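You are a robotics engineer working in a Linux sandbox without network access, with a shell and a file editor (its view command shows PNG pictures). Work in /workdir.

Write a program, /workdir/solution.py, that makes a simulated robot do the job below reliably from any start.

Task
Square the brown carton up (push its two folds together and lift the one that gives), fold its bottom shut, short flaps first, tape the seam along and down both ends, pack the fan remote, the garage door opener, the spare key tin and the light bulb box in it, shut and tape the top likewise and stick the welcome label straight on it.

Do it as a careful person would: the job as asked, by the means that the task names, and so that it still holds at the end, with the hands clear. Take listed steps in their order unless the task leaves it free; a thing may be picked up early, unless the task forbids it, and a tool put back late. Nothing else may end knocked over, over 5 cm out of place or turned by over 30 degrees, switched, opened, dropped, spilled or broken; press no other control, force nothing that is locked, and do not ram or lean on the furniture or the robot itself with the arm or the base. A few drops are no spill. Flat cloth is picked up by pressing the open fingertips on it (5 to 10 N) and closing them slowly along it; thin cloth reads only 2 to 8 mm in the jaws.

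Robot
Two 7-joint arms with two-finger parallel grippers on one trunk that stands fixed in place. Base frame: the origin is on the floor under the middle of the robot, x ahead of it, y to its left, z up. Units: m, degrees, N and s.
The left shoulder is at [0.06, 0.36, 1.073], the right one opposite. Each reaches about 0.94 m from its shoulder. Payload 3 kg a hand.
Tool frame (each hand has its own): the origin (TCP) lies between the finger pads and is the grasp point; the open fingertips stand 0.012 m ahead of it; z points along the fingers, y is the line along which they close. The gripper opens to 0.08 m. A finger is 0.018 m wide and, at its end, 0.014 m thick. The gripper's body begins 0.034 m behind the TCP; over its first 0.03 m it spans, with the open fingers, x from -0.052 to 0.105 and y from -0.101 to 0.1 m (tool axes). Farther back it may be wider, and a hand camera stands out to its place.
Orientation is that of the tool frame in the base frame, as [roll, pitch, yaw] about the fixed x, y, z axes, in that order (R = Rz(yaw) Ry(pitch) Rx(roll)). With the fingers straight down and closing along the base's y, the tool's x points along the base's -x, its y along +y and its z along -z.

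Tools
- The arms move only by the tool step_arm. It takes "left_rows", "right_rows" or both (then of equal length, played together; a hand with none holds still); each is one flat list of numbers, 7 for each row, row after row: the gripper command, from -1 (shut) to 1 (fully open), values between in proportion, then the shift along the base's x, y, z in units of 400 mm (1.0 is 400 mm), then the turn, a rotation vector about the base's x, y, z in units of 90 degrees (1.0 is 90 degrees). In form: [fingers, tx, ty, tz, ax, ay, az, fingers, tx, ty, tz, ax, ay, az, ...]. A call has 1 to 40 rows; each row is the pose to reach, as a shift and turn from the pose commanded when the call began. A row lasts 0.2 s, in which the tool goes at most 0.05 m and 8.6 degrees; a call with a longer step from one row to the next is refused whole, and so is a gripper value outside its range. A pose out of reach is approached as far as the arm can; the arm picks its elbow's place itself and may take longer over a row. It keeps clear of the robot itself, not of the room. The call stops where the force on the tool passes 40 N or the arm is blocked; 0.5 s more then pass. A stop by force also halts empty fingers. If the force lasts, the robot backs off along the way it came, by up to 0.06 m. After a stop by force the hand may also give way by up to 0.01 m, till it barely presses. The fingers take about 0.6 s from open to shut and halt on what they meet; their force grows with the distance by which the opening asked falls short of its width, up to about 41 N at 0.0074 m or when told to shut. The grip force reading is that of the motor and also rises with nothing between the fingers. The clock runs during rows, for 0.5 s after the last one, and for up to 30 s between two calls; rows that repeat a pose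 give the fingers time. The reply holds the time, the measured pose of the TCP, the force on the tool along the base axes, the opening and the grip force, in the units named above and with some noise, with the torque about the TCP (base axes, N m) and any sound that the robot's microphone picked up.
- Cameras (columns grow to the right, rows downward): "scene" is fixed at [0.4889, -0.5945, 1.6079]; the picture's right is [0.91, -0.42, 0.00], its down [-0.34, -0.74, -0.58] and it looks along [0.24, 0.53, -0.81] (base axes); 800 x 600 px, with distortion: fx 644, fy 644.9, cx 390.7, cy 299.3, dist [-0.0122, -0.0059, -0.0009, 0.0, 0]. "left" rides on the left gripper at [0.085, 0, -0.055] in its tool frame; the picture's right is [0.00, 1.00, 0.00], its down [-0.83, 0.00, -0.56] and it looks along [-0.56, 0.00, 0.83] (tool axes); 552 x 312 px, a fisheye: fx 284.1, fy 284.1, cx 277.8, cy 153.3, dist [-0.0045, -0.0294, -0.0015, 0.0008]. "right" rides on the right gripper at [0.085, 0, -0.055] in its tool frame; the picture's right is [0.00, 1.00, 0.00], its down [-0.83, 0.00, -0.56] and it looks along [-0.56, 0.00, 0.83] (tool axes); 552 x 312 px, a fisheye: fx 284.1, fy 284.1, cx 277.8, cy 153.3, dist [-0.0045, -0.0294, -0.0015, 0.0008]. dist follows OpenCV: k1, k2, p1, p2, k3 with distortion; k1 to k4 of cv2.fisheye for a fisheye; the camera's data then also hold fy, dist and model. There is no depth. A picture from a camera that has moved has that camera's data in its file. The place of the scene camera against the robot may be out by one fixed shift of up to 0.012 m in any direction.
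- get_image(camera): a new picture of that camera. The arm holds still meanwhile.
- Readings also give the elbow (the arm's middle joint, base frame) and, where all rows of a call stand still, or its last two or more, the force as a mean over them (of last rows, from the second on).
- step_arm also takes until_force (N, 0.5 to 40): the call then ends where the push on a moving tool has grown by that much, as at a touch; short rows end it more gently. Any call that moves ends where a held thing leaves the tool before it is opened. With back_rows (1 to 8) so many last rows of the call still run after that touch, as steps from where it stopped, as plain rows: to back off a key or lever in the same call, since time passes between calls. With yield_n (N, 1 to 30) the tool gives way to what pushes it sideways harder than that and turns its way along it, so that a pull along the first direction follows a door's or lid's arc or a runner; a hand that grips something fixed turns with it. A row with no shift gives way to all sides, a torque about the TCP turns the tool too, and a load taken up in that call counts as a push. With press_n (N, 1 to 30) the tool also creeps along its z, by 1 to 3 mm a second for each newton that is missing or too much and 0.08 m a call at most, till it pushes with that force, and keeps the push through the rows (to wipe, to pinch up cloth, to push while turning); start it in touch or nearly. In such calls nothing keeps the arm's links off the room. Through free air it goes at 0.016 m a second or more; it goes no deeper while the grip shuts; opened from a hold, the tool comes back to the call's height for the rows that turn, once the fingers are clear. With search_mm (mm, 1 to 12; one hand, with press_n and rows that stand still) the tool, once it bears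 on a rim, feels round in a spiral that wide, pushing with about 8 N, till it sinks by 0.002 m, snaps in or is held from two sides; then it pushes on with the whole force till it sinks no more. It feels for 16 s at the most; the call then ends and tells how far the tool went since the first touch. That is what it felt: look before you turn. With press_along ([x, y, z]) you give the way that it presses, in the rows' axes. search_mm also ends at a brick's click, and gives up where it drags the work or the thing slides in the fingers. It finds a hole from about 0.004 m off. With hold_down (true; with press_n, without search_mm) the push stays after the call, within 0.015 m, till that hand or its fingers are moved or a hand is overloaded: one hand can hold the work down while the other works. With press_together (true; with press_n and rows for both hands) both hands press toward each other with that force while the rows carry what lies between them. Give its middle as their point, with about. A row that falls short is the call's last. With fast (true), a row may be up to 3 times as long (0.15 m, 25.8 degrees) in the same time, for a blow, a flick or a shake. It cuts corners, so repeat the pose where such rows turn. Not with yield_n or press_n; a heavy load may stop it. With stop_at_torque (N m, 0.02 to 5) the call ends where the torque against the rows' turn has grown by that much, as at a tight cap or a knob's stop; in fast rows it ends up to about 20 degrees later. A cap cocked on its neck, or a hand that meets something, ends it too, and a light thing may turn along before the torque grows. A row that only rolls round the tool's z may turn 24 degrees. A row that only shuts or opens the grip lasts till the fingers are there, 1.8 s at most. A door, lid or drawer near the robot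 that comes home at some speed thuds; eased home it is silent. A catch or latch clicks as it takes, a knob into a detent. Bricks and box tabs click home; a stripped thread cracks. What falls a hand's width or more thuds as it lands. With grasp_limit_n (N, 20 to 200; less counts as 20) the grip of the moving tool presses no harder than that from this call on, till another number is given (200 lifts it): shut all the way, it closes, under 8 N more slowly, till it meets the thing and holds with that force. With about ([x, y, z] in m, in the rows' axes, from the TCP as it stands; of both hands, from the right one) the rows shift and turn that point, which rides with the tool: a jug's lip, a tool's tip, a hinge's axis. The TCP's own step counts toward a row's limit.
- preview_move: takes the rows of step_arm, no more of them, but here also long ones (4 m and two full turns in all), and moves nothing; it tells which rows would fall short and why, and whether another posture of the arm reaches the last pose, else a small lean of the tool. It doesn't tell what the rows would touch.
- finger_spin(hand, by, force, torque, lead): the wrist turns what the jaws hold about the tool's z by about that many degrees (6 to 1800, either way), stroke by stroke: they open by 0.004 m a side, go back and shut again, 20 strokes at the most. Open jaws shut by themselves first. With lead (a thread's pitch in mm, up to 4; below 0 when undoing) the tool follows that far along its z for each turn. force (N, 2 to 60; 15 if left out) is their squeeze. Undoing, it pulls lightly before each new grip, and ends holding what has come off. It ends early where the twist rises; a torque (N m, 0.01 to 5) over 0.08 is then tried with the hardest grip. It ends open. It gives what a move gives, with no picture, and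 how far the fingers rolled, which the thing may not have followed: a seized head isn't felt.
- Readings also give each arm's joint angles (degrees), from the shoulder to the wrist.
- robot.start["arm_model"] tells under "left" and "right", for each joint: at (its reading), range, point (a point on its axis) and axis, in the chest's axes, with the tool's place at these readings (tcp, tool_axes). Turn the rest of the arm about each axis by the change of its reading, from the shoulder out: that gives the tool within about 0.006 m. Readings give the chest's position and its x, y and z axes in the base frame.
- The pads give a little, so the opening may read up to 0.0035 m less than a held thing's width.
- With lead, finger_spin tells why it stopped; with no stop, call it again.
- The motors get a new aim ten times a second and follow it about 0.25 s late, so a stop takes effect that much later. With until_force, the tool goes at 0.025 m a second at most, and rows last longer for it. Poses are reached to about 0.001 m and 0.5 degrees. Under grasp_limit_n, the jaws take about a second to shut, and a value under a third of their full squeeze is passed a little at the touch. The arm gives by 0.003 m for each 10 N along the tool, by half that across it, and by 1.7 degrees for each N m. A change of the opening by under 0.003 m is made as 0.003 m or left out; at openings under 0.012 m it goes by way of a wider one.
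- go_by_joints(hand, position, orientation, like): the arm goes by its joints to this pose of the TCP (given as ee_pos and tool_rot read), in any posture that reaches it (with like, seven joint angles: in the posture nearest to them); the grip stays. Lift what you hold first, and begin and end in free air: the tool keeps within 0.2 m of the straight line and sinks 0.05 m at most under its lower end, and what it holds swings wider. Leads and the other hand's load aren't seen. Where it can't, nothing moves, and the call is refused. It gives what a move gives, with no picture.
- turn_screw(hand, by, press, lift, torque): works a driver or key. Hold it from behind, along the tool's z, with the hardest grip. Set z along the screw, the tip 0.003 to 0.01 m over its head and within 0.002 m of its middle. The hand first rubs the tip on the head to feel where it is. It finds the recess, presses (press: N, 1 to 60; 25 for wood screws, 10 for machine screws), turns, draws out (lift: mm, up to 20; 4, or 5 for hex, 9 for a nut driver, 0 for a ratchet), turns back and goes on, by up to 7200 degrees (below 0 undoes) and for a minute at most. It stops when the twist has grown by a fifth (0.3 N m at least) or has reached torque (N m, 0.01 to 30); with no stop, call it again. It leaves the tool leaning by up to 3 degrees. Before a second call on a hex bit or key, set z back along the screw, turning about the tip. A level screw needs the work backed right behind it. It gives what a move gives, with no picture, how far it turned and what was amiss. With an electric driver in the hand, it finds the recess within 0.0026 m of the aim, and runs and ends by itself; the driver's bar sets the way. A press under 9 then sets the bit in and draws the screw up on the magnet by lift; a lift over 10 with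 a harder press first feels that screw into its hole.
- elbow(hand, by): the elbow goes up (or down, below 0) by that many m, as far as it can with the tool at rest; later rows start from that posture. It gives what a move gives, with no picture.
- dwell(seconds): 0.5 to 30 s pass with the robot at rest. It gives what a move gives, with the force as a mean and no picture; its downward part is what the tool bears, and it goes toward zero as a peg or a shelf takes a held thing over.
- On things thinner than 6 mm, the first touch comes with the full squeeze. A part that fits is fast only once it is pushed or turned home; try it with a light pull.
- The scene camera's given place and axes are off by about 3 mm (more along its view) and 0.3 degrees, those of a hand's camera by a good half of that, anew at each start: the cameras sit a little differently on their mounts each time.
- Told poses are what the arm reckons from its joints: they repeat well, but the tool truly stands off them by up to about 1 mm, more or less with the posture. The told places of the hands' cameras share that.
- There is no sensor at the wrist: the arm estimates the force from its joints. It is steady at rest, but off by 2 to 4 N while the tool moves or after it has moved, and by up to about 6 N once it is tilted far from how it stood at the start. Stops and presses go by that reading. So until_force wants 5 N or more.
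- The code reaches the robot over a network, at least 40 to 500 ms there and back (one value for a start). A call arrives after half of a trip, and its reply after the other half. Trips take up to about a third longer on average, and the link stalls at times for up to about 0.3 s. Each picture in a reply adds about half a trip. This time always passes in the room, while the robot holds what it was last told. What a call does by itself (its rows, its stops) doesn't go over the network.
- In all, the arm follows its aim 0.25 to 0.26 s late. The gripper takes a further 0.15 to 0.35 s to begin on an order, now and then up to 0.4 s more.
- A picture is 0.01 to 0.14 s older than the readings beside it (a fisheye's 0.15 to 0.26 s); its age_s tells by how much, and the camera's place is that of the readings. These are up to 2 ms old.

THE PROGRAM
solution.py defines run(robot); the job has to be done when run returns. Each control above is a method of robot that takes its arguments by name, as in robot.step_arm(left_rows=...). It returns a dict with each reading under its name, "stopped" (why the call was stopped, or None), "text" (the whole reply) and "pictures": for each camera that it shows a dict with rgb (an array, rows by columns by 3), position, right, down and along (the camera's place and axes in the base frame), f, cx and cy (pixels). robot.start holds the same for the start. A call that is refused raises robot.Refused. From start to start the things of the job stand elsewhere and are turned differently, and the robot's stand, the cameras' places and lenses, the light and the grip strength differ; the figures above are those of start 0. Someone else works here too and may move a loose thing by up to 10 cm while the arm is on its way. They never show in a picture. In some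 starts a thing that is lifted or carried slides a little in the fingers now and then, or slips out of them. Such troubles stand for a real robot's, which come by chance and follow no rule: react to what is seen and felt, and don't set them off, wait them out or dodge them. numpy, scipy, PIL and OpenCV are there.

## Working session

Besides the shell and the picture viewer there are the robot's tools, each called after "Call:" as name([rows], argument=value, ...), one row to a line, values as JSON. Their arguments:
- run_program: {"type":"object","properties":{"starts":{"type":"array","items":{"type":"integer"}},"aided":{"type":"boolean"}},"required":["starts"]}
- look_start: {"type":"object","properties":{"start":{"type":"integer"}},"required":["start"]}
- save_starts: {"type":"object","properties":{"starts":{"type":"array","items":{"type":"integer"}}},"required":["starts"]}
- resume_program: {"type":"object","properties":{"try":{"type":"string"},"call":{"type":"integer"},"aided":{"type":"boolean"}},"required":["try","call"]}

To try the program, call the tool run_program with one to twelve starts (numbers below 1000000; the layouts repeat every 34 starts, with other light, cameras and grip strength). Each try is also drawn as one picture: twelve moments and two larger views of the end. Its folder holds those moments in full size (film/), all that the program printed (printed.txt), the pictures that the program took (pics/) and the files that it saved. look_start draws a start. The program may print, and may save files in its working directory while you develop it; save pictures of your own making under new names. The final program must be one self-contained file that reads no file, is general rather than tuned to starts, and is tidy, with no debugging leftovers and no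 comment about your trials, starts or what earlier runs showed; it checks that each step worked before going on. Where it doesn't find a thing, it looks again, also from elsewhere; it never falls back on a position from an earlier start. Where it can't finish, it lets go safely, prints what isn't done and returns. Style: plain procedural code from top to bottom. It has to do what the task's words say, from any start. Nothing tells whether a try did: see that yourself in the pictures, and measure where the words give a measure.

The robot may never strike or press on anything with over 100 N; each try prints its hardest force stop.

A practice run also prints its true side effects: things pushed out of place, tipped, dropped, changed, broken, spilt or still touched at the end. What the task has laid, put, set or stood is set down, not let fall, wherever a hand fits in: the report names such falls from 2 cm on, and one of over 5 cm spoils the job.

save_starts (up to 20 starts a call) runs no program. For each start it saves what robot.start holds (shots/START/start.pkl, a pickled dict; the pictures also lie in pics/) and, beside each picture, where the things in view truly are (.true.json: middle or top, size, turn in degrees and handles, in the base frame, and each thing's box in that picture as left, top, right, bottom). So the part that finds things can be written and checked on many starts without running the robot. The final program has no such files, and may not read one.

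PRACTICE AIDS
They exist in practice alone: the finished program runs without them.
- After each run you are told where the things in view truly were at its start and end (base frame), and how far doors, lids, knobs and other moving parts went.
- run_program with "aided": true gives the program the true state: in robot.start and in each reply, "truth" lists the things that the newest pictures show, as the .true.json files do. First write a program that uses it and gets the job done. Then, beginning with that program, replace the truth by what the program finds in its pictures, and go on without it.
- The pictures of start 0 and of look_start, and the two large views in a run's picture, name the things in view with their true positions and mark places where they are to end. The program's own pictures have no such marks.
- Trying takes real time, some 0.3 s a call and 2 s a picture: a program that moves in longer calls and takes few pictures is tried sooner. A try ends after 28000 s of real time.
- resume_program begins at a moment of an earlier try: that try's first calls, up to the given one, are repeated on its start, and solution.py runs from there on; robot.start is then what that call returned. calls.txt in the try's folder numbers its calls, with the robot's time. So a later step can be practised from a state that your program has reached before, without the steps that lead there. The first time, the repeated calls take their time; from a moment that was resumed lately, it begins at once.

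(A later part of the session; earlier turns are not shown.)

```bash
cd /workdir/w; cat p4_pack.py p5_label.py p6_run.py; cat dw.py mk.sh sum.sh pr.sh ed.py
```

```text
# ---------------------------------------------------------------- packing

RELAY_SPOTS = [vec(x, y, 0) for y in (-0.19, -0.175, -0.16, -0.145) for x in (0.6, 0.57, 0.64, 0.68)]
CARTON_FLOOR = 0.745
HAND_OFFSET = 0.016             # of the TCP from the carton's middle, when the hand is inside it

# In the order of packing: place across the carton, height above its floor, side of the hand's camera.
# They make a narrow pile in the middle, which leaves room for the short flaps to be bent in.
PILE = {TIN: (-0.041, 0.0, 1), OPENER: (0.046, 0.0, -1), REMOTE: (-0.016, 0.024, 1), BULB: (-0.016, 0.044, 1)}
COLOURS = {TIN: "red", OPENER: "black", REMOTE: "grey", BULB: "yellow pale"}


def item_points(name, centre, along):
    half = SIZES[name] / 2
    return at_height(centre, TABLE + half[2]) + block(-half, half, 0.012) @ np.array([along, left_of(along), UP])


def hand_for(p, R):
    """The hand that reaches a pose, the left by choice, or None."""
    return next((hand for hand in (HANDS if p[1] < 0.03 else HANDS[:1]) if can_reach(hand, p, R)), None)


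def best_grip(name, centre, along):
    """The grip across an item's width that has most room around it: that room, and the pose."""
    size, things = SIZES[name], obstacles(name)
    hand, options = hand_points(size[1] + 0.022), [(-1.0, -1.0, None, None)]
    for tilt, slide, camera in itertools.product((0, 15, -15, 30), (0, -0.15, 0.15, -0.27, 0.27), (along, -along)):
        R = frame(lean(camera, tilt), camera)
        p = at_height(centre + along * slide * size[0], TABLE + size[2] / 2 + 0.007)
        awkward = abs(tilt) * 1e-4 + abs(slide) * 0.01
        if hand_for(p, R) and options[-1][0] < 0.012 - awkward:
            room = clearance(p + hand @ R.T, things)
            options.append(max(options[-1], (min(room, 0.012) - awkward, room, p, R), key=lambda option: option[0]))
    _, room, p, R = options[-1]
    return min(room, clearance(item_points(name, centre, along), things[:2]) + 0.002), p, R


def best_slide(name):
    """Where to press on a hemmed-in item with shut fingertips, and by how much to slide it to get a grip on it."""
    (centre, along), size, things = S.places[name], SIZES[name], obstacles(name)
    hand, body = hand_points(0), item_points(name, centre, along)
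    presses = []
    for yaw, tilt, slide in itertools.product(range(0, 360, 15), (0, -20, 20, 35, 48), (0, -0.2, 0.2)):
        R = frame(lean(heading(yaw), tilt), heading(yaw))
        p = at_height(centre + along * slide * size[0], TABLE + size[2] + 0.009 * sin(abs(tilt))) - R[:, 2] * TIP
        if hand_for(p, R):
            presses.append((min(clearance(p + hand @ R.T, things), 0.015) - abs(tilt) * 1e-4 - abs(slide) * 0.01, p, R))
    presses = sorted(presses, key=lambda option: -option[0])[:6]
    options, tight, shares = [], min(0.008, clearance(body, things) - 0.001), np.linspace(0, 1, 6)[1:]
    for distance, yaw in itertools.product((0.03, 0.055, 0.085, 0.12), range(0, 360, 20)):
        by = heading(yaw) * distance
        x, y, _ = centre + by
        if x > min(centre[0], 0.55) and y < S.left_side and clearance(np.vstack([body + by * k for k in shares]), things) > tight:
            room = best_grip(name, centre + by, along)[0]
            if room == -1:
                room = -0.1 * x
            for score, p, R in presses:
                if hand_for(p + by, R):
                    free = min(score, clearance(np.vstack([p + by * k + hand @ R.T for k in shares[::2]]), things))
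                    options.append((3 * free + min(room, 0.016) - distance * 0.03, free, room, p, R, by))
    need(options, f"the {name} is hemmed in")
    return max(options, key=lambda option: option[0])[1:]


def slide_item(name):
    _, _, p, R, by = best_slide(name)
    hand = min(hand_for(p, R), hand_for(p + by, R), key=lambda hand: hand != hand_for(p, R))
    make_way_for(hand)
    reach(hand, p + UP * 0.008, R, height=0.93, opening=0)
    press(hand, 8, -UP, hold=12)
    press(hand, 8, -UP, (S.aim[hand][0] + by,), hold=1, step=0.006)
    shift(hand, UP * 0.12)
    S.places[name] = S.places[name][0] + by, S.places[name][1]


def grip_item(hand, name, p, R):
    """Take an item across its width and lift it a little."""
    make_way_for(hand)
    reach(hand, p + UP * 0.05, R, height=0.93, opening=SIZES[name][1] + 0.022)
    ease(hand, (p,))
    grip(hand, name, SIZES[name][1], GENTLE_GRIP)


def relay(name):
    """Bring an item to a free spot beside the carton, where the right hand can take it as it needs to."""
    (centre, along), size = S.places[name], SIZES[name]
    room, p, R = best_grip(name, centre, along)
    if room < 0.007 and (centre - S.box[0])[1] < 0.2 and S.box[0][1] > PACK_SPOT[1] - 0.05:
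        see_carton(box_shape(TOP_RIM, "open"))
        turn_box(TOP_RIM, PACK_SPOT - Y * 0.11, SEAM_YAW)
        return see_carton(box_shape(TOP_RIM, "open"))
    if room < 0.007:
        return slide_item(name)
    hand = hand_for(p, R)
    grip_item(hand, name, p, R)
    hand_at = hand_points(size[1] + 0.022) @ DOWN.T + UP * (TABLE + 0.017)
    taken_up = np.vstack([hand_at - X * 0.03, hand_at + X * 0.03, item_points(name, 0 * X, X)])
    spot = max(RELAY_SPOTS, key=lambda spot: min(0.012, clearance(spot + taken_up, obstacles(name))))
    turns = [rot(UP, yaw - yaw_of(along)) for yaw in (0, 180)]
    turn = min(turns, key=lambda Q: -(Q @ R)[0, 2] + 0.01 * (Q @ R)[0, 0])
    p, R = spot + turn @ (p - centre), turn @ R
    S.places[name] = spot, X
    go(hand, *way_to(hand, p + UP * 0.03, R, 0.89))
    set_down(hand, p, size[1] + 0.022)
    shift(hand, UP * 0.1)


def packing_grip(name):
    """The right hand's pose on an item for taking it into the carton, or None where that can't be had."""
    (centre, along), size, (place, _, side) = S.places[name], SIZES[name], PILE[name]
    camera = along * np.sign(-along[0])
    p = at_height(centre - camera * (HAND_OFFSET + place * side), TABLE + min(size[2] + 0.002, 0.03))
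    R = frame(lean(camera, 10), camera)
    if p[1] < -0.13 and 0.52 < p[0] < 0.75 and -camera[0] > cos(30) and clearance(p + hand_points(size[1] + 0.022) @ R.T, obstacles(name)) > 0:
        return p, R


def put_in_carton(name):
    (_, level, side), (middle, seam), (p, R) = PILE[name], S.box, packing_grip(name)
    grip_item("right", name, p, R)
    camera = left_of(seam) * side
    R = frame(lean(camera, 10), camera)
    p = at_height(middle - camera * HAND_OFFSET, max(0.781, CARTON_FLOOR + level + p[2] - TABLE + 0.001))
    go("right", *way_to("right", at_height(p + camera * 0.021, 0.985), R, 0.985))
    ease("right", (at_height(p + camera * 0.018, 0.935),), (at_height(p, 0.92),), (p + UP * 0.012,)); rb('low', 'right')
    set_down("right", p, SIZES[name][1] + 0.016)
    go("right", (p + UP * 0.02,), (at_height(p, 0.93),), (at_height(p, 1.0),), step=0.015)


def fetch_and_put(name):
    for _ in range(7):
        see(name)
        if packing_grip(name):
            return put_in_carton(name)
        relay(name)
    raise Failed(f"the {name} can't be brought to hand")


def seen_inside(name):
    """See to it that the open carton stands at its spot, and tell how much of its floor shows an item's colour."""
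    for _ in range(4):
        see_carton(box_shape(TOP_RIM, "open"))
        if box_is_at(PACK_SPOT, SEAM_YAW):
            middle, seam = S.box
            view = look_from("right", at_height(middle - X * 0.03, 1.12), at_height(middle, 0.76), -X, 1.05)
            floor = grid(np.arange(-0.1, 0.1, 0.003), np.arange(-0.075, 0.075, 0.003), [0.77])
            return share([view], COLOURS[name], placed(*middle[:2], yaw_of(seam), floor)[0])
        tried(turn_box, TOP_RIM, PACK_SPOT, SEAM_YAW)
    raise Failed("the carton won't slide into place")


def pack(name):
    """Bring an item to hand and lay it in the carton."""
    before = seen_inside(name)
    for _ in range(5):
        tried(fetch_and_put, name)
        after = seen_inside(name); dbg('INSIDE %.3f %.3f' % (before, after)); tt(name)
        if after > before + 0.025:
            del S.places[name]
            return
    raise Failed(f"the {name} isn't in the carton")
# ---------------------------------------------------------------- label

LABEL_PLACE = 0.04              # of its middle from the seam


def holds_label():
    jaws("left", 0, grasp_limit_n=FULL_GRIP); rb('label?', 'left')
    return width("left") > 0.00015


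def take_label():
    """Pinch the end of the label that juts out of the feeder and peel it off."""
    centre, away = see(LABEL, 0.23)
    edge = at_height(centre - away * LABEL_LENGTH / 2, LABEL_HEIGHT)
    R = frame(lean(away, 55), left_of(away))

    def at(inward, up):
        return edge + away * inward + UP * up, R

    reach("left", *at(-0.06, 0.08), height=1.0, opening=0.03); qq()
    go("left", at(-0.03, 0.01), at(0.008, 0), at(0.0134, 0.017), step=0.008); rb('in', 'left'); qq()
    need(holds_label(), "the label isn't in the fingers")
    go("left", at(0.009, 0.029), at(0, 0.048), at(-0.03, 0.078), at(-0.05, 0.13), step=0.006)


def stick_label(top):
    """Lay the label on the left flap, far end first, and rub it down."""
    centre, along = S.box
    across = left_of(along)
    end = at_height(centre + across * LABEL_PLACE + along * LABEL_LENGTH / 2, top)

    def laying(slopes, up=0.0):
        """The label with its far end on the carton, its thirds rising at these slopes."""
        p = end + UP * up + sum(n * (UP * sin(a) - along * cos(a)) for n, a in zip((0.038, 0.038, 0.03), slopes))
        return p, frame(lean(along, 90 - slopes[2]), across)

    def lay():
        p, R = laying((55, 47, 32), 0.04)
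        go("left", (at_height(S.aim["left"][0], p[2] + 0.02),), (p + UP * 0.02, R), (p, R)); qq()
        go("left", laying((55, 47, 32), -0.002), step=0.006, hold=1)
        go("left", laying((30, 35, 40)), laying((10, 25, 50)), laying((0, 0, 60), 0.003), step=0.006)
        press("left", 8, -UP); rb('laid')
        go("left", (S.aim["left"][0] + along * 0.005 + UP * 0.005, None, 0.012), hold=3)
        shift("left", -S.aim["left"][1][:, 2] * 0.1, step=0.006)
        return not holds_label()

    hold_box_down("right", top, 0.06)
    need(lay() or lay() or lay(), "the label clings to the finger")
    R = frame(lean(along, 20), across)
    for inward in (0.019, 0.057, 0.095):
        p = end - along * inward - R[:, 2] * TIP
        go("left", (p + UP * 0.04, R), step=0.02)
        ease("left", (p + UP * 0.007,))
        press("left", 10, -UP); rb('rub', 'left')
        shift("left", UP * 0.04)
    shift("right", UP * 0.08)


def label_carton():
    for _ in range(6):
        see_face(TOP_RIM)
        centre, along = S.box
        place = locate(look_down("left", at_height(centre, TOP_RIM), 0.27), LABEL, centre, 0.1, TOP_RIM + 0.003 - LABEL_HEIGHT)
        if place:
            dbg('LABEL', (place[0] - centre) @ along, (place[0] - centre) @ left_of(along), yaw_of(place[1]) - yaw_of(along)); tt(LABEL)
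            return need(abs(place[1] @ along) > cos(8), "the label isn't straight")
        if not box_is_at(TAPE_SPOT, SEAM_YAW):
            tried(slide_box, TOP_RIM, TAPE_SPOT, SEAM_YAW)
        elif tried(take_label):
            tried(stick_label, TOP_RIM + 0.002)
    raise Failed("the label isn't on the carton")
# ---------------------------------------------------------------- the job

def survey():
    S.places, S.gun_home, S.unbroken = {}, None, False
    S.box = 0 * X, X                    # out of the way till it is opened
    S.mounts = {hand: np.zeros(6) for hand in HANDS}
    search(*LOOKS)
    calibrate()
    spread = np.array([S.places[name][0] for name in (LABEL, *PILE)])
    S.far_side, S.left_side = max(0.74, spread[:, 0].max()), spread[:, 1].max() + 0.03
    S.parking = parking_place()


def shut_bottom():
    attempt(stand_tube_up)
    shut_face(BOTTOM_RIM, S.parking)
    attempt(tip_on_end)
    attempt(tip_upright)


def shut_top():
    """The carton is first turned the other way round, which brings its front flap to the left for the label."""
    tried(turn_box, TOP_RIM, FOLD_SPOT, 90)
    shut_face(TOP_RIM, S.gun_home)


STEPS = [("finding the things", survey),
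         ("putting the tape gun aside", lambda: bring_gun(*S.parking)),
         ("squaring the carton up", open_carton),
         ("shutting and taping the bottom", shut_bottom),
         *((f"packing the {name}", lambda name=name: pack(name)) for name in PILE),
         ("shutting and taping the top", shut_top),
         ("sticking the label on", label_carton),
         ("putting the tape gun back", lambda: bring_gun(*S.gun_home))]


def run(robot):
    begin(robot)
    for number, (name, step) in enumerate(STEPS):
        try:
            stage(number, name); step()
        except (Failed, robot.Refused) as trouble:
            where(trouble); let_go()
            print(f"Stopped: {trouble}. Not done: {', '.join(name for name, _ in STEPS[number:])}.")
            return
    print("The carton is packed, taped and labelled.")

# ======================================================== DEV ONLY
import pickle
np.set_printoptions(precision=4, suppress=True, linewidth=170)
_note = note
def note(reading):
    _note(reading)
    if reading is S.robot.start: return
    odd = [l for l in reading['text'].split('\n') if l.strip() and not any(l.startswith(k + ':') for k in reading) and not l.startswith(('stops so', 'taken'))]
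    for l in reading['text'].split('\n'):
        if l.startswith('heard'): print('   HEARD t%.0f' % reading['clock'], l[:100])
    if reading['stopped']: print('   STOP', reading['stopped'][:150])
    if odd and 'as much as was asked' not in odd[0]: print('   !!', *[o[:220] for o in odd])
_move = move
def move(*a, **k):
    ok = False
    try:
        ok = _move(*a, **k); return ok
    finally:
        if not ok and not S.reading['stopped']: rb('   SHORT'); qq()
_begin = begin
def begin(robot):
    _begin(robot); S.T = {}
    for h in HANDS:
        if S.reading[h + '_finger_force'] > 8: S.opening[h] = 0
def picture(camera):
    r = S.robot.get_image(camera=camera)
    t = r.get('truth') or []
    if isinstance(t, dict): t = t.get('things', t)
    S.Tprev = getattr(S, 'Tnow', {}); S.Tnow = {x['name']: x for x in t}; S.T.update(S.Tnow)
    P = r['pictures'][camera]; S.nk = getattr(S, 'nk', 0) + 1
    Q = {k: v for k, v in P.items() if k != 'rgb'}; Q['png'] = cv2.imencode('.png', P['rgb'][..., ::-1])[1]
    Q.update(truth=S.Tnow, cam=camera, poses={h: pose(h) for h in HANDS})
    pickle.dump(Q, open('v%03d_%s.pkl' % (S.nk, camera), 'wb')); print('  pic', S.nk, camera)
    return P
def dbg(*a): print(*a)
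def where(e):
    import traceback
    print('FAILED', repr(e)[:200], [f'{x.name}:{x.lineno}' for x in traceback.extract_tb(e.__traceback__)][1:]); rb(); qq()
def stage(number, name):
    print('=====', number, name, 't%.0f' % S.reading['clock'], 'call', S.calls)
    pickle.dump({k: v for k, v in vars(S).items() if k in KEEP}, open('state%d.pkl' % number, 'wb'))
KEEP = ('unbroken', 'gun_rest', 'mounts', 'places', 'carried', 'gun_home', 'far_side', 'left_side', 'parking', 'box', 'skew')
def err(name, c, a):
    T = S.Tnow
    if name == FLAT:
        if 'brown carton' not in T: return ''
        t = flat_true(T)
    else:
        v = T.get({GUN: 'red tape gun'}.get(name, name))
        if not v: return ''
        t = at_height(v['centre'], 0), heading(v['yaw'] + 90 * (name == LABEL))
    return 'err %s %.1f' % (((c - t[0])[:2] * 1e3).round(1), wrap(yaw_of(a) - yaw_of(t[1]), 180)) + (' z%.3f tilt %s' % (v['centre'][2], v['tilt']) if name in SIZES else '')
def boxerr():
    T = {**S.Tprev, **S.Tnow}
    try:
        c, e = box_true(T, yaw_of(S.box[1])); print('BOX', S.box[0][:2], 'yaw %.1f skew %.1f' % (yaw_of(S.box[1]), S.skew), 'err', ((S.box[0] - c)[:2] * 1e3).round(1), '%.1f' % wrap(yaw_of(S.box[1]) - yaw_of(e)), 'true skew', skew_true(T, e), end='')
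    except Exception: print('BOX', S.box[0][:2], 'yaw %.1f skew %.1f' % (yaw_of(S.box[1]), S.skew), end='')
    state(T)
class Counting:
    def __init__(self, robot): self.r = robot; S.calls = 0
    def __getattr__(self, k):
        v = getattr(self.r, k)
        if k in ('start', 'Refused'): return v
        def f(**a):
            out = v(**a); S.calls += 1; return out
        return f
def snap(name, c='scene', show=True):
    P = picture(c); cv2.imwrite(name + '.png', P['rgb'][..., ::-1]); T = S.Tnow; o = []
    for k, v in T.items():
        if k.startswith('brown carton ') and 'now' in v: o.append(''.join(w[0] for w in k.split()[2:]) + '=%g' % v['now'])
    if 'brown carton' in T: v = T['brown carton']; o.append(f"C{v['centre']} y{v['yaw']} t{v['tilt']}")
    if show: print('  [%s]' % name, ' '.join(sorted(o)))
    return T
def rb(tag='', *hs):
    r = S.reading
    print(tag, 't%.0f' % r['clock'], *[f"|{h[0]} {np.round(r[h+'_ee_pos'],3).tolist()} F{r[h+'_force']} w{r[h+'_grip_width']}" for h in hs or HANDS])
def qq(*hs): print('  q', *[np.round(S.reading[h + '_joint angles']).astype(int).tolist() for h in hs or HANDS])
def tt(*names):
    for n in names:
        v = S.Tnow.get(n); print('  ', n, v and {k: v[k] for k in v if k not in ('name', 'box')})
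def flat_true(T):
    if 'brown carton' in T:
        v = T['brown carton']; e = heading(v['yaw']); return at_height(v['centre'], 0) + e * .08, e
    v = T['brown carton back wall']; e = -left_of(-vec(*v['axis'])); return at_height(v['centre'], 0) - e * .08, unit(e)
def box_true(T, want):
    W = {k.split()[2]: v for k, v in T.items() if k.startswith('brown carton') and k.endswith('wall')}
    v = T['brown carton']; e = heading(v['yaw']); n = left_of(e)
    o = next(w for k, w in W.items()); c = at_height(v['centre'], 0)
    c = c + n * .0815 * np.sign((at_height(o['centre'], 0) - c) @ n)
    e = e * np.sign(e @ heading(want))
    c = c + e * .0815 * sin(skew_true(T, e)) * np.sign((c - at_height(v['centre'], 0)) @ left_of(e))
    return c, e
def ends(top, tag='e'):
    c, e = S.box
    p, R = viewpoint(at_height(c - e * .22 + Y * .12, top + .03), at_height(c - e * .11, top - .03), -UP)
    go('left', (at_height(p, 1.1), R), (p, R), may_stop=True); snap(tag + 'near', 'left', 0); go('left', (at_height(p, 1.15), R), may_stop=True)
    p, R = viewpoint(at_height(c + e * .17 - Y * .17, top + .06), at_height(c + e * .11, top - .03), -UP)
    go('right', (at_height(p, 1.1), R), (p, R), may_stop=True); snap(tag + 'far', 'right', 0); go('right', (at_height(p, 1.15), R), may_stop=True)
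def skew_true(T, e):
    for k, v in T.items():
        if k.startswith('brown carton') and k.endswith('wall') and 'now' in v: return round((90 - v['now'] if k.split()[2] != 'back' else v['now'] - 90) * (1 if v['centre'][2] > .83 else -1), 1)
    return 0
def state(T):
    o = [''.join(w[0] for w in k.split()[2:]) + '=%g' % v['now'] for k, v in T.items() if k.startswith('brown carton ') and 'now' in v]
    print(' ', *sorted(o))
def guarded(f):
    def run(robot):
        try: f(Counting(robot))
        except Exception as e: where(e)
        print(' \n' * 1100)
    return run
def load(path, **k):
    vars(S).update(pickle.load(open('/workdir/runs/' + path, 'rb'))); vars(S).update(k)
def gg(tag='', cams=('right', 'scene')):
    T = {}
    for c in cams: picture(c); T.update(S.Tnow)
    p, R = pose('right'); v = T.get('red tape gun')
    if v: print('   GUN', tag, 'centre', ((vec(*v['centre']) - p) @ R * 1000).round(0) - (-40, 17.5, 0), 'handle', ((vec(*v['handles'][0]) - p) @ R * 1000).round(0) - (54, 0, 0), 'ff', S.reading['right_finger_force'], 'M', S.reading['right_moment'], end='')
    state(T)
def resume(robot, path, number, first=None, last=99, **k):
    begin(robot); load(path, **k)
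    for n, (name, step) in enumerate(STEPS):
        if number <= n <= last: stage(n, name); (first if first and n == number else step)()
#!/bin/bash
cd /workdir/w; parts=$(ls p[0-9]_*.py)
if [ "$1" = final ]; then python strip.py; else (cat $parts dw.py ${1:-e1.py}; echo "run = guarded(run)") > ../solution.py; fi
python -m pyflakes ../solution.py 2>/dev/null | grep -v redefinition | head; python -c "import ast;ast.parse(open('/workdir/solution.py').read())"
#!/bin/bash
# short summary of runs matching a prefix
for d in /workdir/runs/$1*; do echo "#### $d ff $(grep -m1 -oE 'ff [0-9.]+' $d/printed.txt)"; grep -v '^\s*$' $d/printed.txt | grep -E "${G:-^===== (4|8|9|10)|^FAILED|STOP|SHORT|!!|Stopped|TAPE|LABEL|HEARD.*(snap|thud)|packed,}" | grep -v 'as much as was asked' | cut -c1-${W:-150} | head -${N:-28}; done
#!/bin/bash
# print the non-blank printed lines of a run (default: last)
d=$(ls -d /workdir/runs/${1:-*}* | tail -1); grep -v '^\s*$' $d/printed.txt | cut -c1-${W:-190}
def sub(path, old, new, count=1):
    s = open(path).read(); assert old in s, (path, old[:60]); open(path, 'w').write(s.replace(old, new, count))
def between(path, a, b, new):
    s = open(path).read(); i = s.index(a); j = s.index(b, i) if b else len(s); open(path, 'w').write(s[:i] + new + s[j:])
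P1, P2, P3, P4, P5, P6 = 'p1_base.py p2_vision.py p3_carton.py p4_pack.py p5_label.py p6_run.py'.split()
```

```bash
cd /workdir/w; cat strip.py; cat off.py; cat s12.py | head -40; ./mk.sh final; wc -l ../solution.py; grep -nE "dbg|rb\(|qq\(|gg\(|tt\(|where\(|stage\(|boxerr" ../solution.py
```

```text
"""Build the final file: the parts without their dev calls."""
import glob, re
NAMES = 'rb|qq|dbg|gg|tt|where|boxerr|stage'
def cut(line):
    while True:
        m = re.search(r'(^\s*|; )(%s)\(' % NAMES, line)
        if not m: return line
        i, depth = m.end(), 1
        while depth:
            depth += {'(': 1, ')': -1}.get(line[i], 0); i += 1
        if m[1] == '; ': line = line[:m.start()] + line[i:]
        elif line[i:i + 2] == '; ': line = m[1] + line[i + 2:]
        else: return None
parts = []
for f in sorted(glob.glob('/workdir/w/p[0-9]_*.py')):
    parts.append('\n'.join(l for l in map(cut, open(f).read().rstrip('\n').split('\n')) if l is not None))
open('/workdir/solution.py', 'w').write('\n\n\n'.join(parts) + '\n')
import glob,json,pickle,sys,time
for f in sorted(glob.glob('/workdir/w/p[0-9]_*.py')): exec(compile(open(f).read(),f,'exec'))
np.set_printoptions(precision=4,suppress=True,linewidth=170)
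def start(s): return pickle.load(open(f'/workdir/shots/{s}/start.pkl','rb'))
def tru(s):
    T={}
    for c in ['scene','left','right']:
        for t in json.load(open(f'/workdir/shots/{s}/pics/000_{c}.true.json'))['things']: T[t['name']]=t
    return T
def load(f):
    Q=pickle.load(open(f,'rb')); Q['rgb']=cv2.imdecode(Q['png'],1)[...,::-1].copy(); return Q
def sheet(ims,cols,w,out='/workdir/w/t.png'):
    ims=[cv2.resize(i,(w,int(i.shape[0]*w/i.shape[1])),interpolation=cv2.INTER_AREA if i.shape[1]>w else cv2.INTER_LINEAR) for i in ims]
    rows=[]
    for k in range(0,len(ims),cols):
        r=ims[k:k+cols]; h=max(i.shape[0] for i in r)
        r=[np.pad(i,((0,h-i.shape[0]),(0,0),(0,0))) for i in r]; r+=[np.zeros((h,w,3),np.uint8)]*(cols-len(r)); rows.append(np.hstack(r))
    cv2.imwrite(out,np.vstack(rows))
dbg=lambda *a: None
err=lambda *a: ''
exec(open('/workdir/w/off.py').read())
from multiprocessing import Pool
def job(f):
    Q=load(f); t=Q['truth'].get(BULB); out=[]
    global dbg
    dbg=lambda *a: out.append(a)
    V=develop(Q); r=locate(V,BULB,vec(.65,.08,0),.26)
    return f[14:],out[0][2],t and np.round((out[0][3]-t['centre'][:2])*1e3,1)
with Pool(2) as p:
    for r in p.map(job,sorted(glob.glob('/workdir/runs/088_*/v001_*.pkl')+glob.glob('/workdir/runs/088_start96/v00[2-6]_*.pkl'))): print(*r)
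1637 ../solution.py
247:    return np.where(np.asarray(unseen)[..., None], -1000.0, pixels)
295:    restored = np.where(rgb[..., 0] > 248, np.maximum(r, g + np.minimum(0.2, 0.55 * (g - b))), r)    # red is the first to burn out
378:    return np.where(steps.max(1) > 0.45, edge, np.nan), np.isfinite(profile).all(1)
```

Call:
run_program(starts=[184,188,190,191])

```text
start 184: the program ran to its end; ended at 1172 s after 496 calls; force stops 0; side effects: none; picture: runs/093_start184/film.png
truly, at the start (base frame, m): brown carton middle [0.715, -0.16, 0.742], turned -90.0 degrees; fan remote middle [0.638, 0.032, 0.75], turned 11.0 degrees; brown carton inside top [0.67, -0.16, 0.823], turned -90.0 degrees; garage door opener middle [0.702, 0.145, 0.75], turned -73.0 degrees; spare key tin middle [0.759, 0.021, 0.752], turned -134.0 degrees; light bulb box middle [0.826, 0.192, 0.759], turned -33.0 degrees; welcome label middle [0.855, 0.08, 0.815], turned -90.0 degrees; globe bulb middle [0.63, 0.438, 0.772], turned -90.0 degrees; finial nut middle [0.63, 0.482, 0.774], turned -90.0 degrees; brown carton back bottom flap middle [0.624, -0.32, 0.751], turned to 0.0 degrees (shut 90.0, open 0.0); brown carton front bottom flap middle [0.624, -0.16, 0.742], turned to 0.0 degrees (shut 90.0, open 0.0); brown carton left bottom flap middle [0.628, -0.13, 0.748], turned to 0.0 degrees (shut 90.0, open 0.0); center post middle [0.63, 0.525, 0.791], turned -90.0 degrees; brown carton right bottom flap middle [0.628, -0.35, 0.745], turned to -0.0 degrees (shut 90.0, open 0.0); small parts holder middle [0.63, 0.525, 0.75], turned -90.0 degrees; brown carton back wall middle [0.715, -0.32, 0.751], turned to 178.0 degrees (shut 90.0, open 0.0)
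truly, at the end (base frame, m): brown carton middle [0.603, -0.159, 0.792], turned 10.0 degrees; welcome label middle [0.61, -0.199, 0.845], turned -80.0 degrees; red tape gun middle [0.741, -0.521, 0.769], turned 11.0 degrees; brown carton back top flap middle [0.618, -0.281, 0.843], turned to 90.1 degrees (shut 90.0, open 0.0); brown carton back wall middle [0.625, -0.321, 0.792], turned to 87.9 degrees (shut 90.0, open 0.0); brown carton right top flap middle [0.684, -0.226, 0.839], turned to 90.5 degrees (shut 90.0, open 0.0); brown carton left top flap middle [0.544, -0.254, 0.839], turned to 90.1 degrees (shut 90.0, open 0.0); brown carton back bottom flap middle [0.618, -0.281, 0.742], turned to 90.0 degrees (shut 90.0, open 0.0); brown carton front top flap middle [0.61, -0.199, 0.843], turned to 90.2 degrees (shut 90.0, open 0.0); brown carton right wall middle [0.724, -0.221, 0.792], turned to 92.1 degrees (shut 90.0, open 0.0); brown carton left wall middle [0.504, -0.259, 0.792], turned to 92.1 degrees (shut 90.0, open 0.0); globe bulb middle [0.63, 0.438, 0.772], turned -90.0 degrees; finial nut middle [0.63, 0.482, 0.774], turned -90.0 degrees
truly, parts that move: brown carton back bottom flap turns from 90 (shut) to 0 (open) degrees: 0 at the start, 0 to 90.3 on the way, 90 at the end; brown carton front bottom flap turns from 90 (shut) to 0 (open) degrees: 0 at the start, 0 to 90.3 on the way, 90 at the end; brown carton left bottom flap turns from 90 (shut) to 0 (open) degrees: 0 at the start, 0 to 151.3 on the way, 89.7 at the end; brown carton right bottom flap turns from 90 (shut) to 0 (open) degrees: -0 at the start, -0 to 147.4 on the way, 89.7 at the end; brown carton back wall turns from 90 (shut) to 0 (open) degrees: 178 at the start, 45 to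 178 on the way, 87.9 at the end; brown carton right wall turns from 90 (shut) to 0 (open) degrees: 2 at the start, 2 to 135 on the way, 92.1 at the end; brown carton right top flap turns from 90 (shut) to 0 (open) degrees: -0 at the start, -0.2 to 151.5 on the way, 90.5 at the end; brown carton back top flap turns from 90 (shut) to 0 (open) degrees: 0 at the start, -2.8 to 90.3 on the way, 90.1 at the end
The carton is packed, taped and labelled.

start 188: the program ran to its end; ended at 1195 s after 521 calls; force stops 0; side effects: none; picture: runs/093_start188/film.png
truly, at the start (base frame, m): brown carton middle [0.658, -0.171, 0.742], turned -70.0 degrees; fan remote middle [0.487, 0.03, 0.75], turned -158.0 degrees; brown carton inside top [0.616, -0.186, 0.823], turned -70.0 degrees; garage door opener middle [0.526, 0.18, 0.75], turned 58.0 degrees; spare key tin middle [0.636, 0.054, 0.752], turned 12.0 degrees; light bulb box middle [0.622, 0.166, 0.759], turned 81.0 degrees; welcome label middle [0.774, 0.055, 0.815], turned -108.0 degrees; brown carton left bottom flap middle [0.566, -0.173, 0.748], turned to 0.0 degrees (shut 90.0, open 0.0); brown carton front bottom flap middle [0.572, -0.202, 0.742], turned to 0.0 degrees (shut 90.0, open 0.0); globe bulb middle [0.53, 0.438, 0.772], turned -90.0 degrees; brown carton back bottom flap middle [0.627, -0.353, 0.751], turned to 0.0 degrees (shut 90.0, open 0.0); brown carton left wall middle [0.648, -0.143, 0.748], turned to 2.0 degrees (shut 90.0, open 0.0); finial nut middle [0.53, 0.482, 0.774], turned -90.0 degrees; brown carton back wall middle [0.713, -0.321, 0.751], turned to 178.0 degrees (shut 90.0, open 0.0); center post middle [0.53, 0.525, 0.791], turned -90.0 degrees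; label feeder middle [0.799, 0.047, 0.777], turned -108.0 degrees
truly, at the end (base frame, m): brown carton middle [0.601, -0.159, 0.792], turned 9.0 degrees; welcome label middle [0.605, -0.201, 0.845], turned -81.0 degrees; red tape gun middle [0.705, -0.552, 0.769], turned 3.0 degrees; brown carton back top flap middle [0.618, -0.281, 0.843], turned to 90.2 degrees (shut 90.0, open 0.0); brown carton back wall middle [0.624, -0.321, 0.792], turned to 89.3 degrees (shut 90.0, open 0.0); brown carton left top flap middle [0.542, -0.252, 0.839], turned to 90.0 degrees (shut 90.0, open 0.0); brown carton right top flap middle [0.683, -0.229, 0.839], turned to 90.6 degrees (shut 90.0, open 0.0); brown carton front top flap middle [0.607, -0.2, 0.843], turned to 90.3 degrees (shut 90.0, open 0.0); globe bulb middle [0.53, 0.438, 0.772], turned -90.0 degrees; brown carton left wall middle [0.502, -0.258, 0.792], turned to 90.7 degrees (shut 90.0, open 0.0); brown carton right wall middle [0.723, -0.223, 0.792], turned to 90.7 degrees (shut 90.0, open 0.0); finial nut middle [0.53, 0.482, 0.774], turned -90.0 degrees; center post middle [0.53, 0.525, 0.791], turned -90.0 degrees; brown carton front bottom flap middle [0.607, -0.2, 0.742], turned to 90.0 degrees (shut 90.0, open 0.0); small parts holder middle [0.53, 0.525, 0.75], turned -90.0 degrees
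truly, parts that move: brown carton left bottom flap turns from 90 (shut) to 0 (open) degrees: 0 at the start, 0 to 150.8 on the way, 89.8 at the end; brown carton front bottom flap turns from 90 (shut) to 0 (open) degrees: 0 at the start, -0.1 to 90.4 on the way, 90 at the end; brown carton back bottom flap turns from 90 (shut) to 0 (open) degrees: 0 at the start, 0 to 90.4 on the way, 90 at the end; brown carton left wall turns from 90 (shut) to 0 (open) degrees: 2 at the start, 2 to 135 on the way, 90.7 at the end; brown carton back wall turns from 90 (shut) to 0 (open) degrees: 178 at the start, 45 to 178 on the way, 89.3 at the end; brown carton left top flap turns from 90 (shut) to 0 (open) degrees: 0 at the start, 0 to 149.7 on the way, 90 at the end; brown carton front top flap turns from 90 (shut) to 0 (open) degrees: 0 at the start, -3.2 to 90.4 on the way, 90.3 at the end; brown carton back top flap turns from 90 (shut) to 0 (open) degrees: 0 at the start, -2.6 to 90.4 on the way, 90.2 at the end
Letting go, as the light bulb box isn't in the fingers.
The carton is packed, taped and labelled.

start 190: the program ran to its end; ended at 1124 s after 559 calls; force stops 1, the hardest at 40 N; side effects: ho keys was dropped, not set down; spare key tin was let fall 6 cm into its place; picture: runs/093_start190/film.png
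truly, at the start (base frame, m): brown carton middle [0.665, -0.16, 0.742], turned -90.0 degrees; fan remote middle [0.589, 0.101, 0.75], turned -175.0 degrees; brown carton inside top [0.62, -0.16, 0.823], turned -90.0 degrees; garage door opener middle [0.732, 0.18, 0.75], turned 177.0 degrees; spare key tin middle [0.7, 0.02, 0.752], turned 2.0 degrees; light bulb box middle [0.638, 0.186, 0.759], turned 96.0 degrees; welcome label middle [0.805, 0.08, 0.815], turned -90.0 degrees; brown carton back bottom flap middle [0.574, -0.32, 0.751], turned to 0.0 degrees (shut 90.0, open 0.0); brown carton back wall middle [0.665, -0.32, 0.751], turned to 178.0 degrees (shut 90.0, open 0.0); brown carton right bottom flap middle [0.578, -0.35, 0.745], turned to -0.0 degrees (shut 90.0, open 0.0); brown carton right wall middle [0.665, -0.35, 0.745], turned to 2.0 degrees (shut 90.0, open 0.0); brown carton front bottom flap middle [0.574, -0.16, 0.742], turned to 0.0 degrees (shut 90.0, open 0.0); brown carton left bottom flap middle [0.578, -0.13, 0.748], turned to 0.0 degrees (shut 90.0, open 0.0); brown carton back top flap middle [0.756, -0.32, 0.751], turned to 0.0 degrees (shut 90.0, open 0.0); brown carton left wall middle [0.665, -0.13, 0.748], turned to 2.0 degrees (shut 90.0, open 0.0); brown carton right top flap middle [0.753, -0.35, 0.745], turned to -0.0 degrees (shut 90.0, open 0.0)
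truly, at the end (base frame, m): brown carton middle [0.608, -0.482, 0.792], turned -173.0 degrees; fan remote middle [0.587, 0.108, 0.75], turned -168.0 degrees; brown carton inside top [0.597, -0.401, 0.748], turned -173.0 degrees; garage door opener middle [0.732, 0.18, 0.75], turned 177.0 degrees; spare key tin middle [0.66, 0.08, 0.765], turned -101.0 degrees; light bulb box middle [0.638, 0.186, 0.759], turned 96.0 degrees; welcome label middle [0.805, 0.08, 0.815], turned -90.0 degrees; brown carton front top flap middle [0.608, -0.482, 0.884], turned to 0.5 degrees (shut 90.0, open 0.0); brown carton back top flap middle [0.592, -0.32, 0.884], turned to 0.7 degrees (shut 90.0, open 0.0); brown carton left top flap middle [0.711, -0.387, 0.88], turned to 0.0 degrees (shut 90.0, open 0.0); brown carton right top flap middle [0.49, -0.415, 0.88], turned to 1.2 degrees (shut 90.0, open 0.0); brown carton back wall middle [0.592, -0.319, 0.792], turned to 88.2 degrees (shut 90.0, open 0.0); brown carton left wall middle [0.711, -0.387, 0.792], turned to 91.7 degrees (shut 90.0, open 0.0); brown carton right wall middle [0.489, -0.415, 0.792], turned to 91.8 degrees (shut 90.0, open 0.0); brown carton left bottom flap middle [0.67, -0.39, 0.746], turned to 89.9 degrees (shut 90.0, open 0.0); brown carton front bottom flap middle [0.603, -0.442, 0.742], turned to 90.2 degrees (shut 90.0, open 0.0)
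truly, parts that move: brown carton back bottom flap turns from 90 (shut) to 0 (open) degrees: 0 at the start, 0 to 90.3 on the way, 90.2 at the end; brown carton back wall turns from 90 (shut) to 0 (open) degrees: 178 at the start, 45 to 178 on the way, 88.2 at the end; brown carton right bottom flap turns from 90 (shut) to 0 (open) degrees: -0 at the start, -0 to 151.4 on the way, 89.9 at the end; brown carton right wall turns from 90 (shut) to 0 (open) degrees: 2 at the start, 2 to 135 on the way, 91.8 at the end; brown carton front bottom flap turns from 90 (shut) to 0 (open) degrees: 0 at the start, -0.2 to 90.3 on the way, 90.2 at the end; brown carton left bottom flap turns from 90 (shut) to 0 (open) degrees: 0 at the start, 0 to 150.9 on the way, 89.9 at the end; brown carton back top flap turns from 90 (shut) to 0 (open) degrees: 0 at the start, -0.3 to 2.2 on the way, 0.7 at the end; brown carton left wall turns from 90 (shut) to 0 (open) degrees: 2 at the start, 2 to 135 on the way, 91.7 at the end
Letting go, as the tape gun has slipped out of the fingers.
Letting go, as the spare key tin has slipped out of the fingers.
Letting go, as the spare key tin can't be found.
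Letting go, as the spare key tin can't be found.
Letting go, as the spare key tin can't be found.
Letting go, as the spare key tin can't be found.
Stopped: the spare key tin isn't in the carton. Not done: packing the spare key tin, packing the garage door opener, packing the fan remote, packing the light bulb box, shutting and taping the top, sticking the label on, putting the tape gun back.

start 191: the program ran to its end; ended at 1762 s after 691 calls; force stops 0; side effects: none; picture: runs/093_start191/film.png
truly, at the start (base frame, m): brown carton middle [0.638, -0.174, 0.742], turned -84.0 degrees; fan remote middle [0.601, 0.124, 0.75], turned -82.0 degrees; brown carton inside top [0.594, -0.179, 0.823], turned -84.0 degrees; garage door opener middle [0.494, 0.105, 0.75], turned -173.0 degrees; spare key tin middle [0.606, 0.021, 0.752], turned -168.0 degrees; light bulb box middle [0.8, 0.178, 0.759], turned -153.0 degrees; welcome label middle [0.792, 0.057, 0.815], turned -92.0 degrees; brown carton back wall middle [0.654, -0.333, 0.751], turned to 178.0 degrees (shut 90.0, open 0.0); brown carton back bottom flap middle [0.563, -0.342, 0.751], turned to 0.0 degrees (shut 90.0, open 0.0); brown carton right wall middle [0.657, -0.364, 0.745], turned to 2.0 degrees (shut 90.0, open 0.0); brown carton right bottom flap middle [0.57, -0.372, 0.745], turned to -0.0 degrees (shut 90.0, open 0.0); brown carton back top flap middle [0.745, -0.325, 0.751], turned to 0.0 degrees (shut 90.0, open 0.0); brown carton right top flap middle [0.744, -0.355, 0.745], turned to -0.0 degrees (shut 90.0, open 0.0); brown carton front bottom flap middle [0.547, -0.183, 0.742], turned to 0.0 degrees (shut 90.0, open 0.0); brown carton left wall middle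 [0.635, -0.144, 0.748], turned to 2.0 degrees (shut 90.0, open 0.0); brown carton left bottom flap middle [0.548, -0.153, 0.748], turned to 0.0 degrees (shut 90.0, open 0.0)
truly, at the end (base frame, m): brown carton middle [0.602, -0.151, 0.792], turned 7.0 degrees; spare key tin middle [0.607, -0.195, 0.755], turned -82.0 degrees; light bulb box middle [0.61, -0.219, 0.806], turned -83.0 degrees; welcome label middle [0.792, 0.057, 0.815], turned -92.0 degrees; brown carton back top flap middle [0.617, -0.282, 0.867], turned to 53.3 degrees (shut 90.0, open 0.0); brown carton right top flap middle [0.682, -0.224, 0.839], turned to 90.8 degrees (shut 90.0, open 0.0); brown carton front top flap middle [0.606, -0.184, 0.867], turned to 53.4 degrees (shut 90.0, open 0.0); brown carton back wall middle [0.621, -0.314, 0.792], turned to 90.0 degrees (shut 90.0, open 0.0); brown carton left top flap middle [0.541, -0.241, 0.839], turned to 90.9 degrees (shut 90.0, open 0.0); red tape gun middle [0.851, -0.425, 0.767], turned -69.0 degrees; globe bulb middle [0.53, 0.438, 0.772], turned -90.0 degrees; finial nut middle [0.53, 0.482, 0.774], turned -90.0 degrees; center post middle [0.53, 0.525, 0.791], turned -90.0 degrees; brown carton right bottom flap middle [0.682, -0.224, 0.745], turned to 89.7 degrees (shut 90.0, open 0.0); brown carton left wall middle [0.5, -0.246, 0.792], turned to 90.0 degrees (shut 90.0, open 0.0)
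truly, parts that move: brown carton back wall turns from 90 (shut) to 0 (open) degrees: 178 at the start, 45.1 to 178 on the way, 90 at the end; brown carton back bottom flap turns from 90 (shut) to 0 (open) degrees: 0 at the start, 0 to 90.4 on the way, 90 at the end; brown carton right wall turns from 90 (shut) to 0 (open) degrees: 2 at the start, 2 to 134.9 on the way, 90 at the end; brown carton right bottom flap turns from 90 (shut) to 0 (open) degrees: -0 at the start, -0 to 150.8 on the way, 89.7 at the end; brown carton back top flap turns from 90 (shut) to 0 (open) degrees: 0 at the start, -2.9 to 90.3 on the way, 53.3 at the end; brown carton right top flap turns from 90 (shut) to 0 (open) degrees: -0 at the start, -0 to 151.3 on the way, 90.8 at the end; brown carton front bottom flap turns from 90 (shut) to 0 (open) degrees: 0 at the start, -0.1 to 90.4 on the way, 90 at the end; brown carton left wall turns from 90 (shut) to 0 (open) degrees: 2 at the start, 2 to 134.9 on the way, 90 at the end
Letting go, as the tape gun has slipped out of the fingers.
Letting go, as the tape gun has slipped out of the fingers.
Letting go, as the tape gun has slipped out of the fingers.
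Letting go, as the fan remote isn't in the fingers.
Letting go, as the tape gun has slipped out of the fingers.
Letting go, as the tape gun can't be got at.
Letting go, as the tape gun can't be got at.
Letting go, as the tape gun can't be got at.
Letting go, as the tape gun can't be got at.
Letting go, as the tape gun can't be got at.
Letting go, as the tape gun can't be got at.
Letting go, as the tape gun can't be got at.
Letting go, as the tape gun can't be got at.
Letting go, as the tape gun can't be got at.
Letting go, as the tape gun can't be got at.
Letting go, as the tape gun can't be got at.
Letting go, as the tape gun can't be got at.
Stopped: the tape gun won't lie where it is put. Not done: shutting and taping the top, sticking the label on, putting the tape gun back.
```

```bash
cd /workdir; cp solution.py w/final_093.txt; ls runs/093_start190 runs/093_start190/pics | head -30; wc -l runs/093_start19[01]/calls.txt; head -5 runs/093_start190/calls.txt
```

```text
runs/093_start190:
calls.txt
film
film.png
pics
printed.txt
solution.py

runs/093_start190/pics:
000_left.json
000_left.png
000_right.json
000_right.png
000_scene.json
000_scene.png
003_left.json
003_left.png
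007_right.json
007_right.png
011_left.json
011_left.png
013_left.json
013_left.png
017_left.json
017_left.png
021_right.json
021_right.png
024_right.json
024_right.png
026_right.json
  559 runs/093_start190/calls.txt
  691 runs/093_start191/calls.txt
 1250 total
1 3.0 s step_arm
2 4.7 s step_arm
3 4.8 s get_image
4 8.2 s step_arm
5 10.6 s step_arm
```

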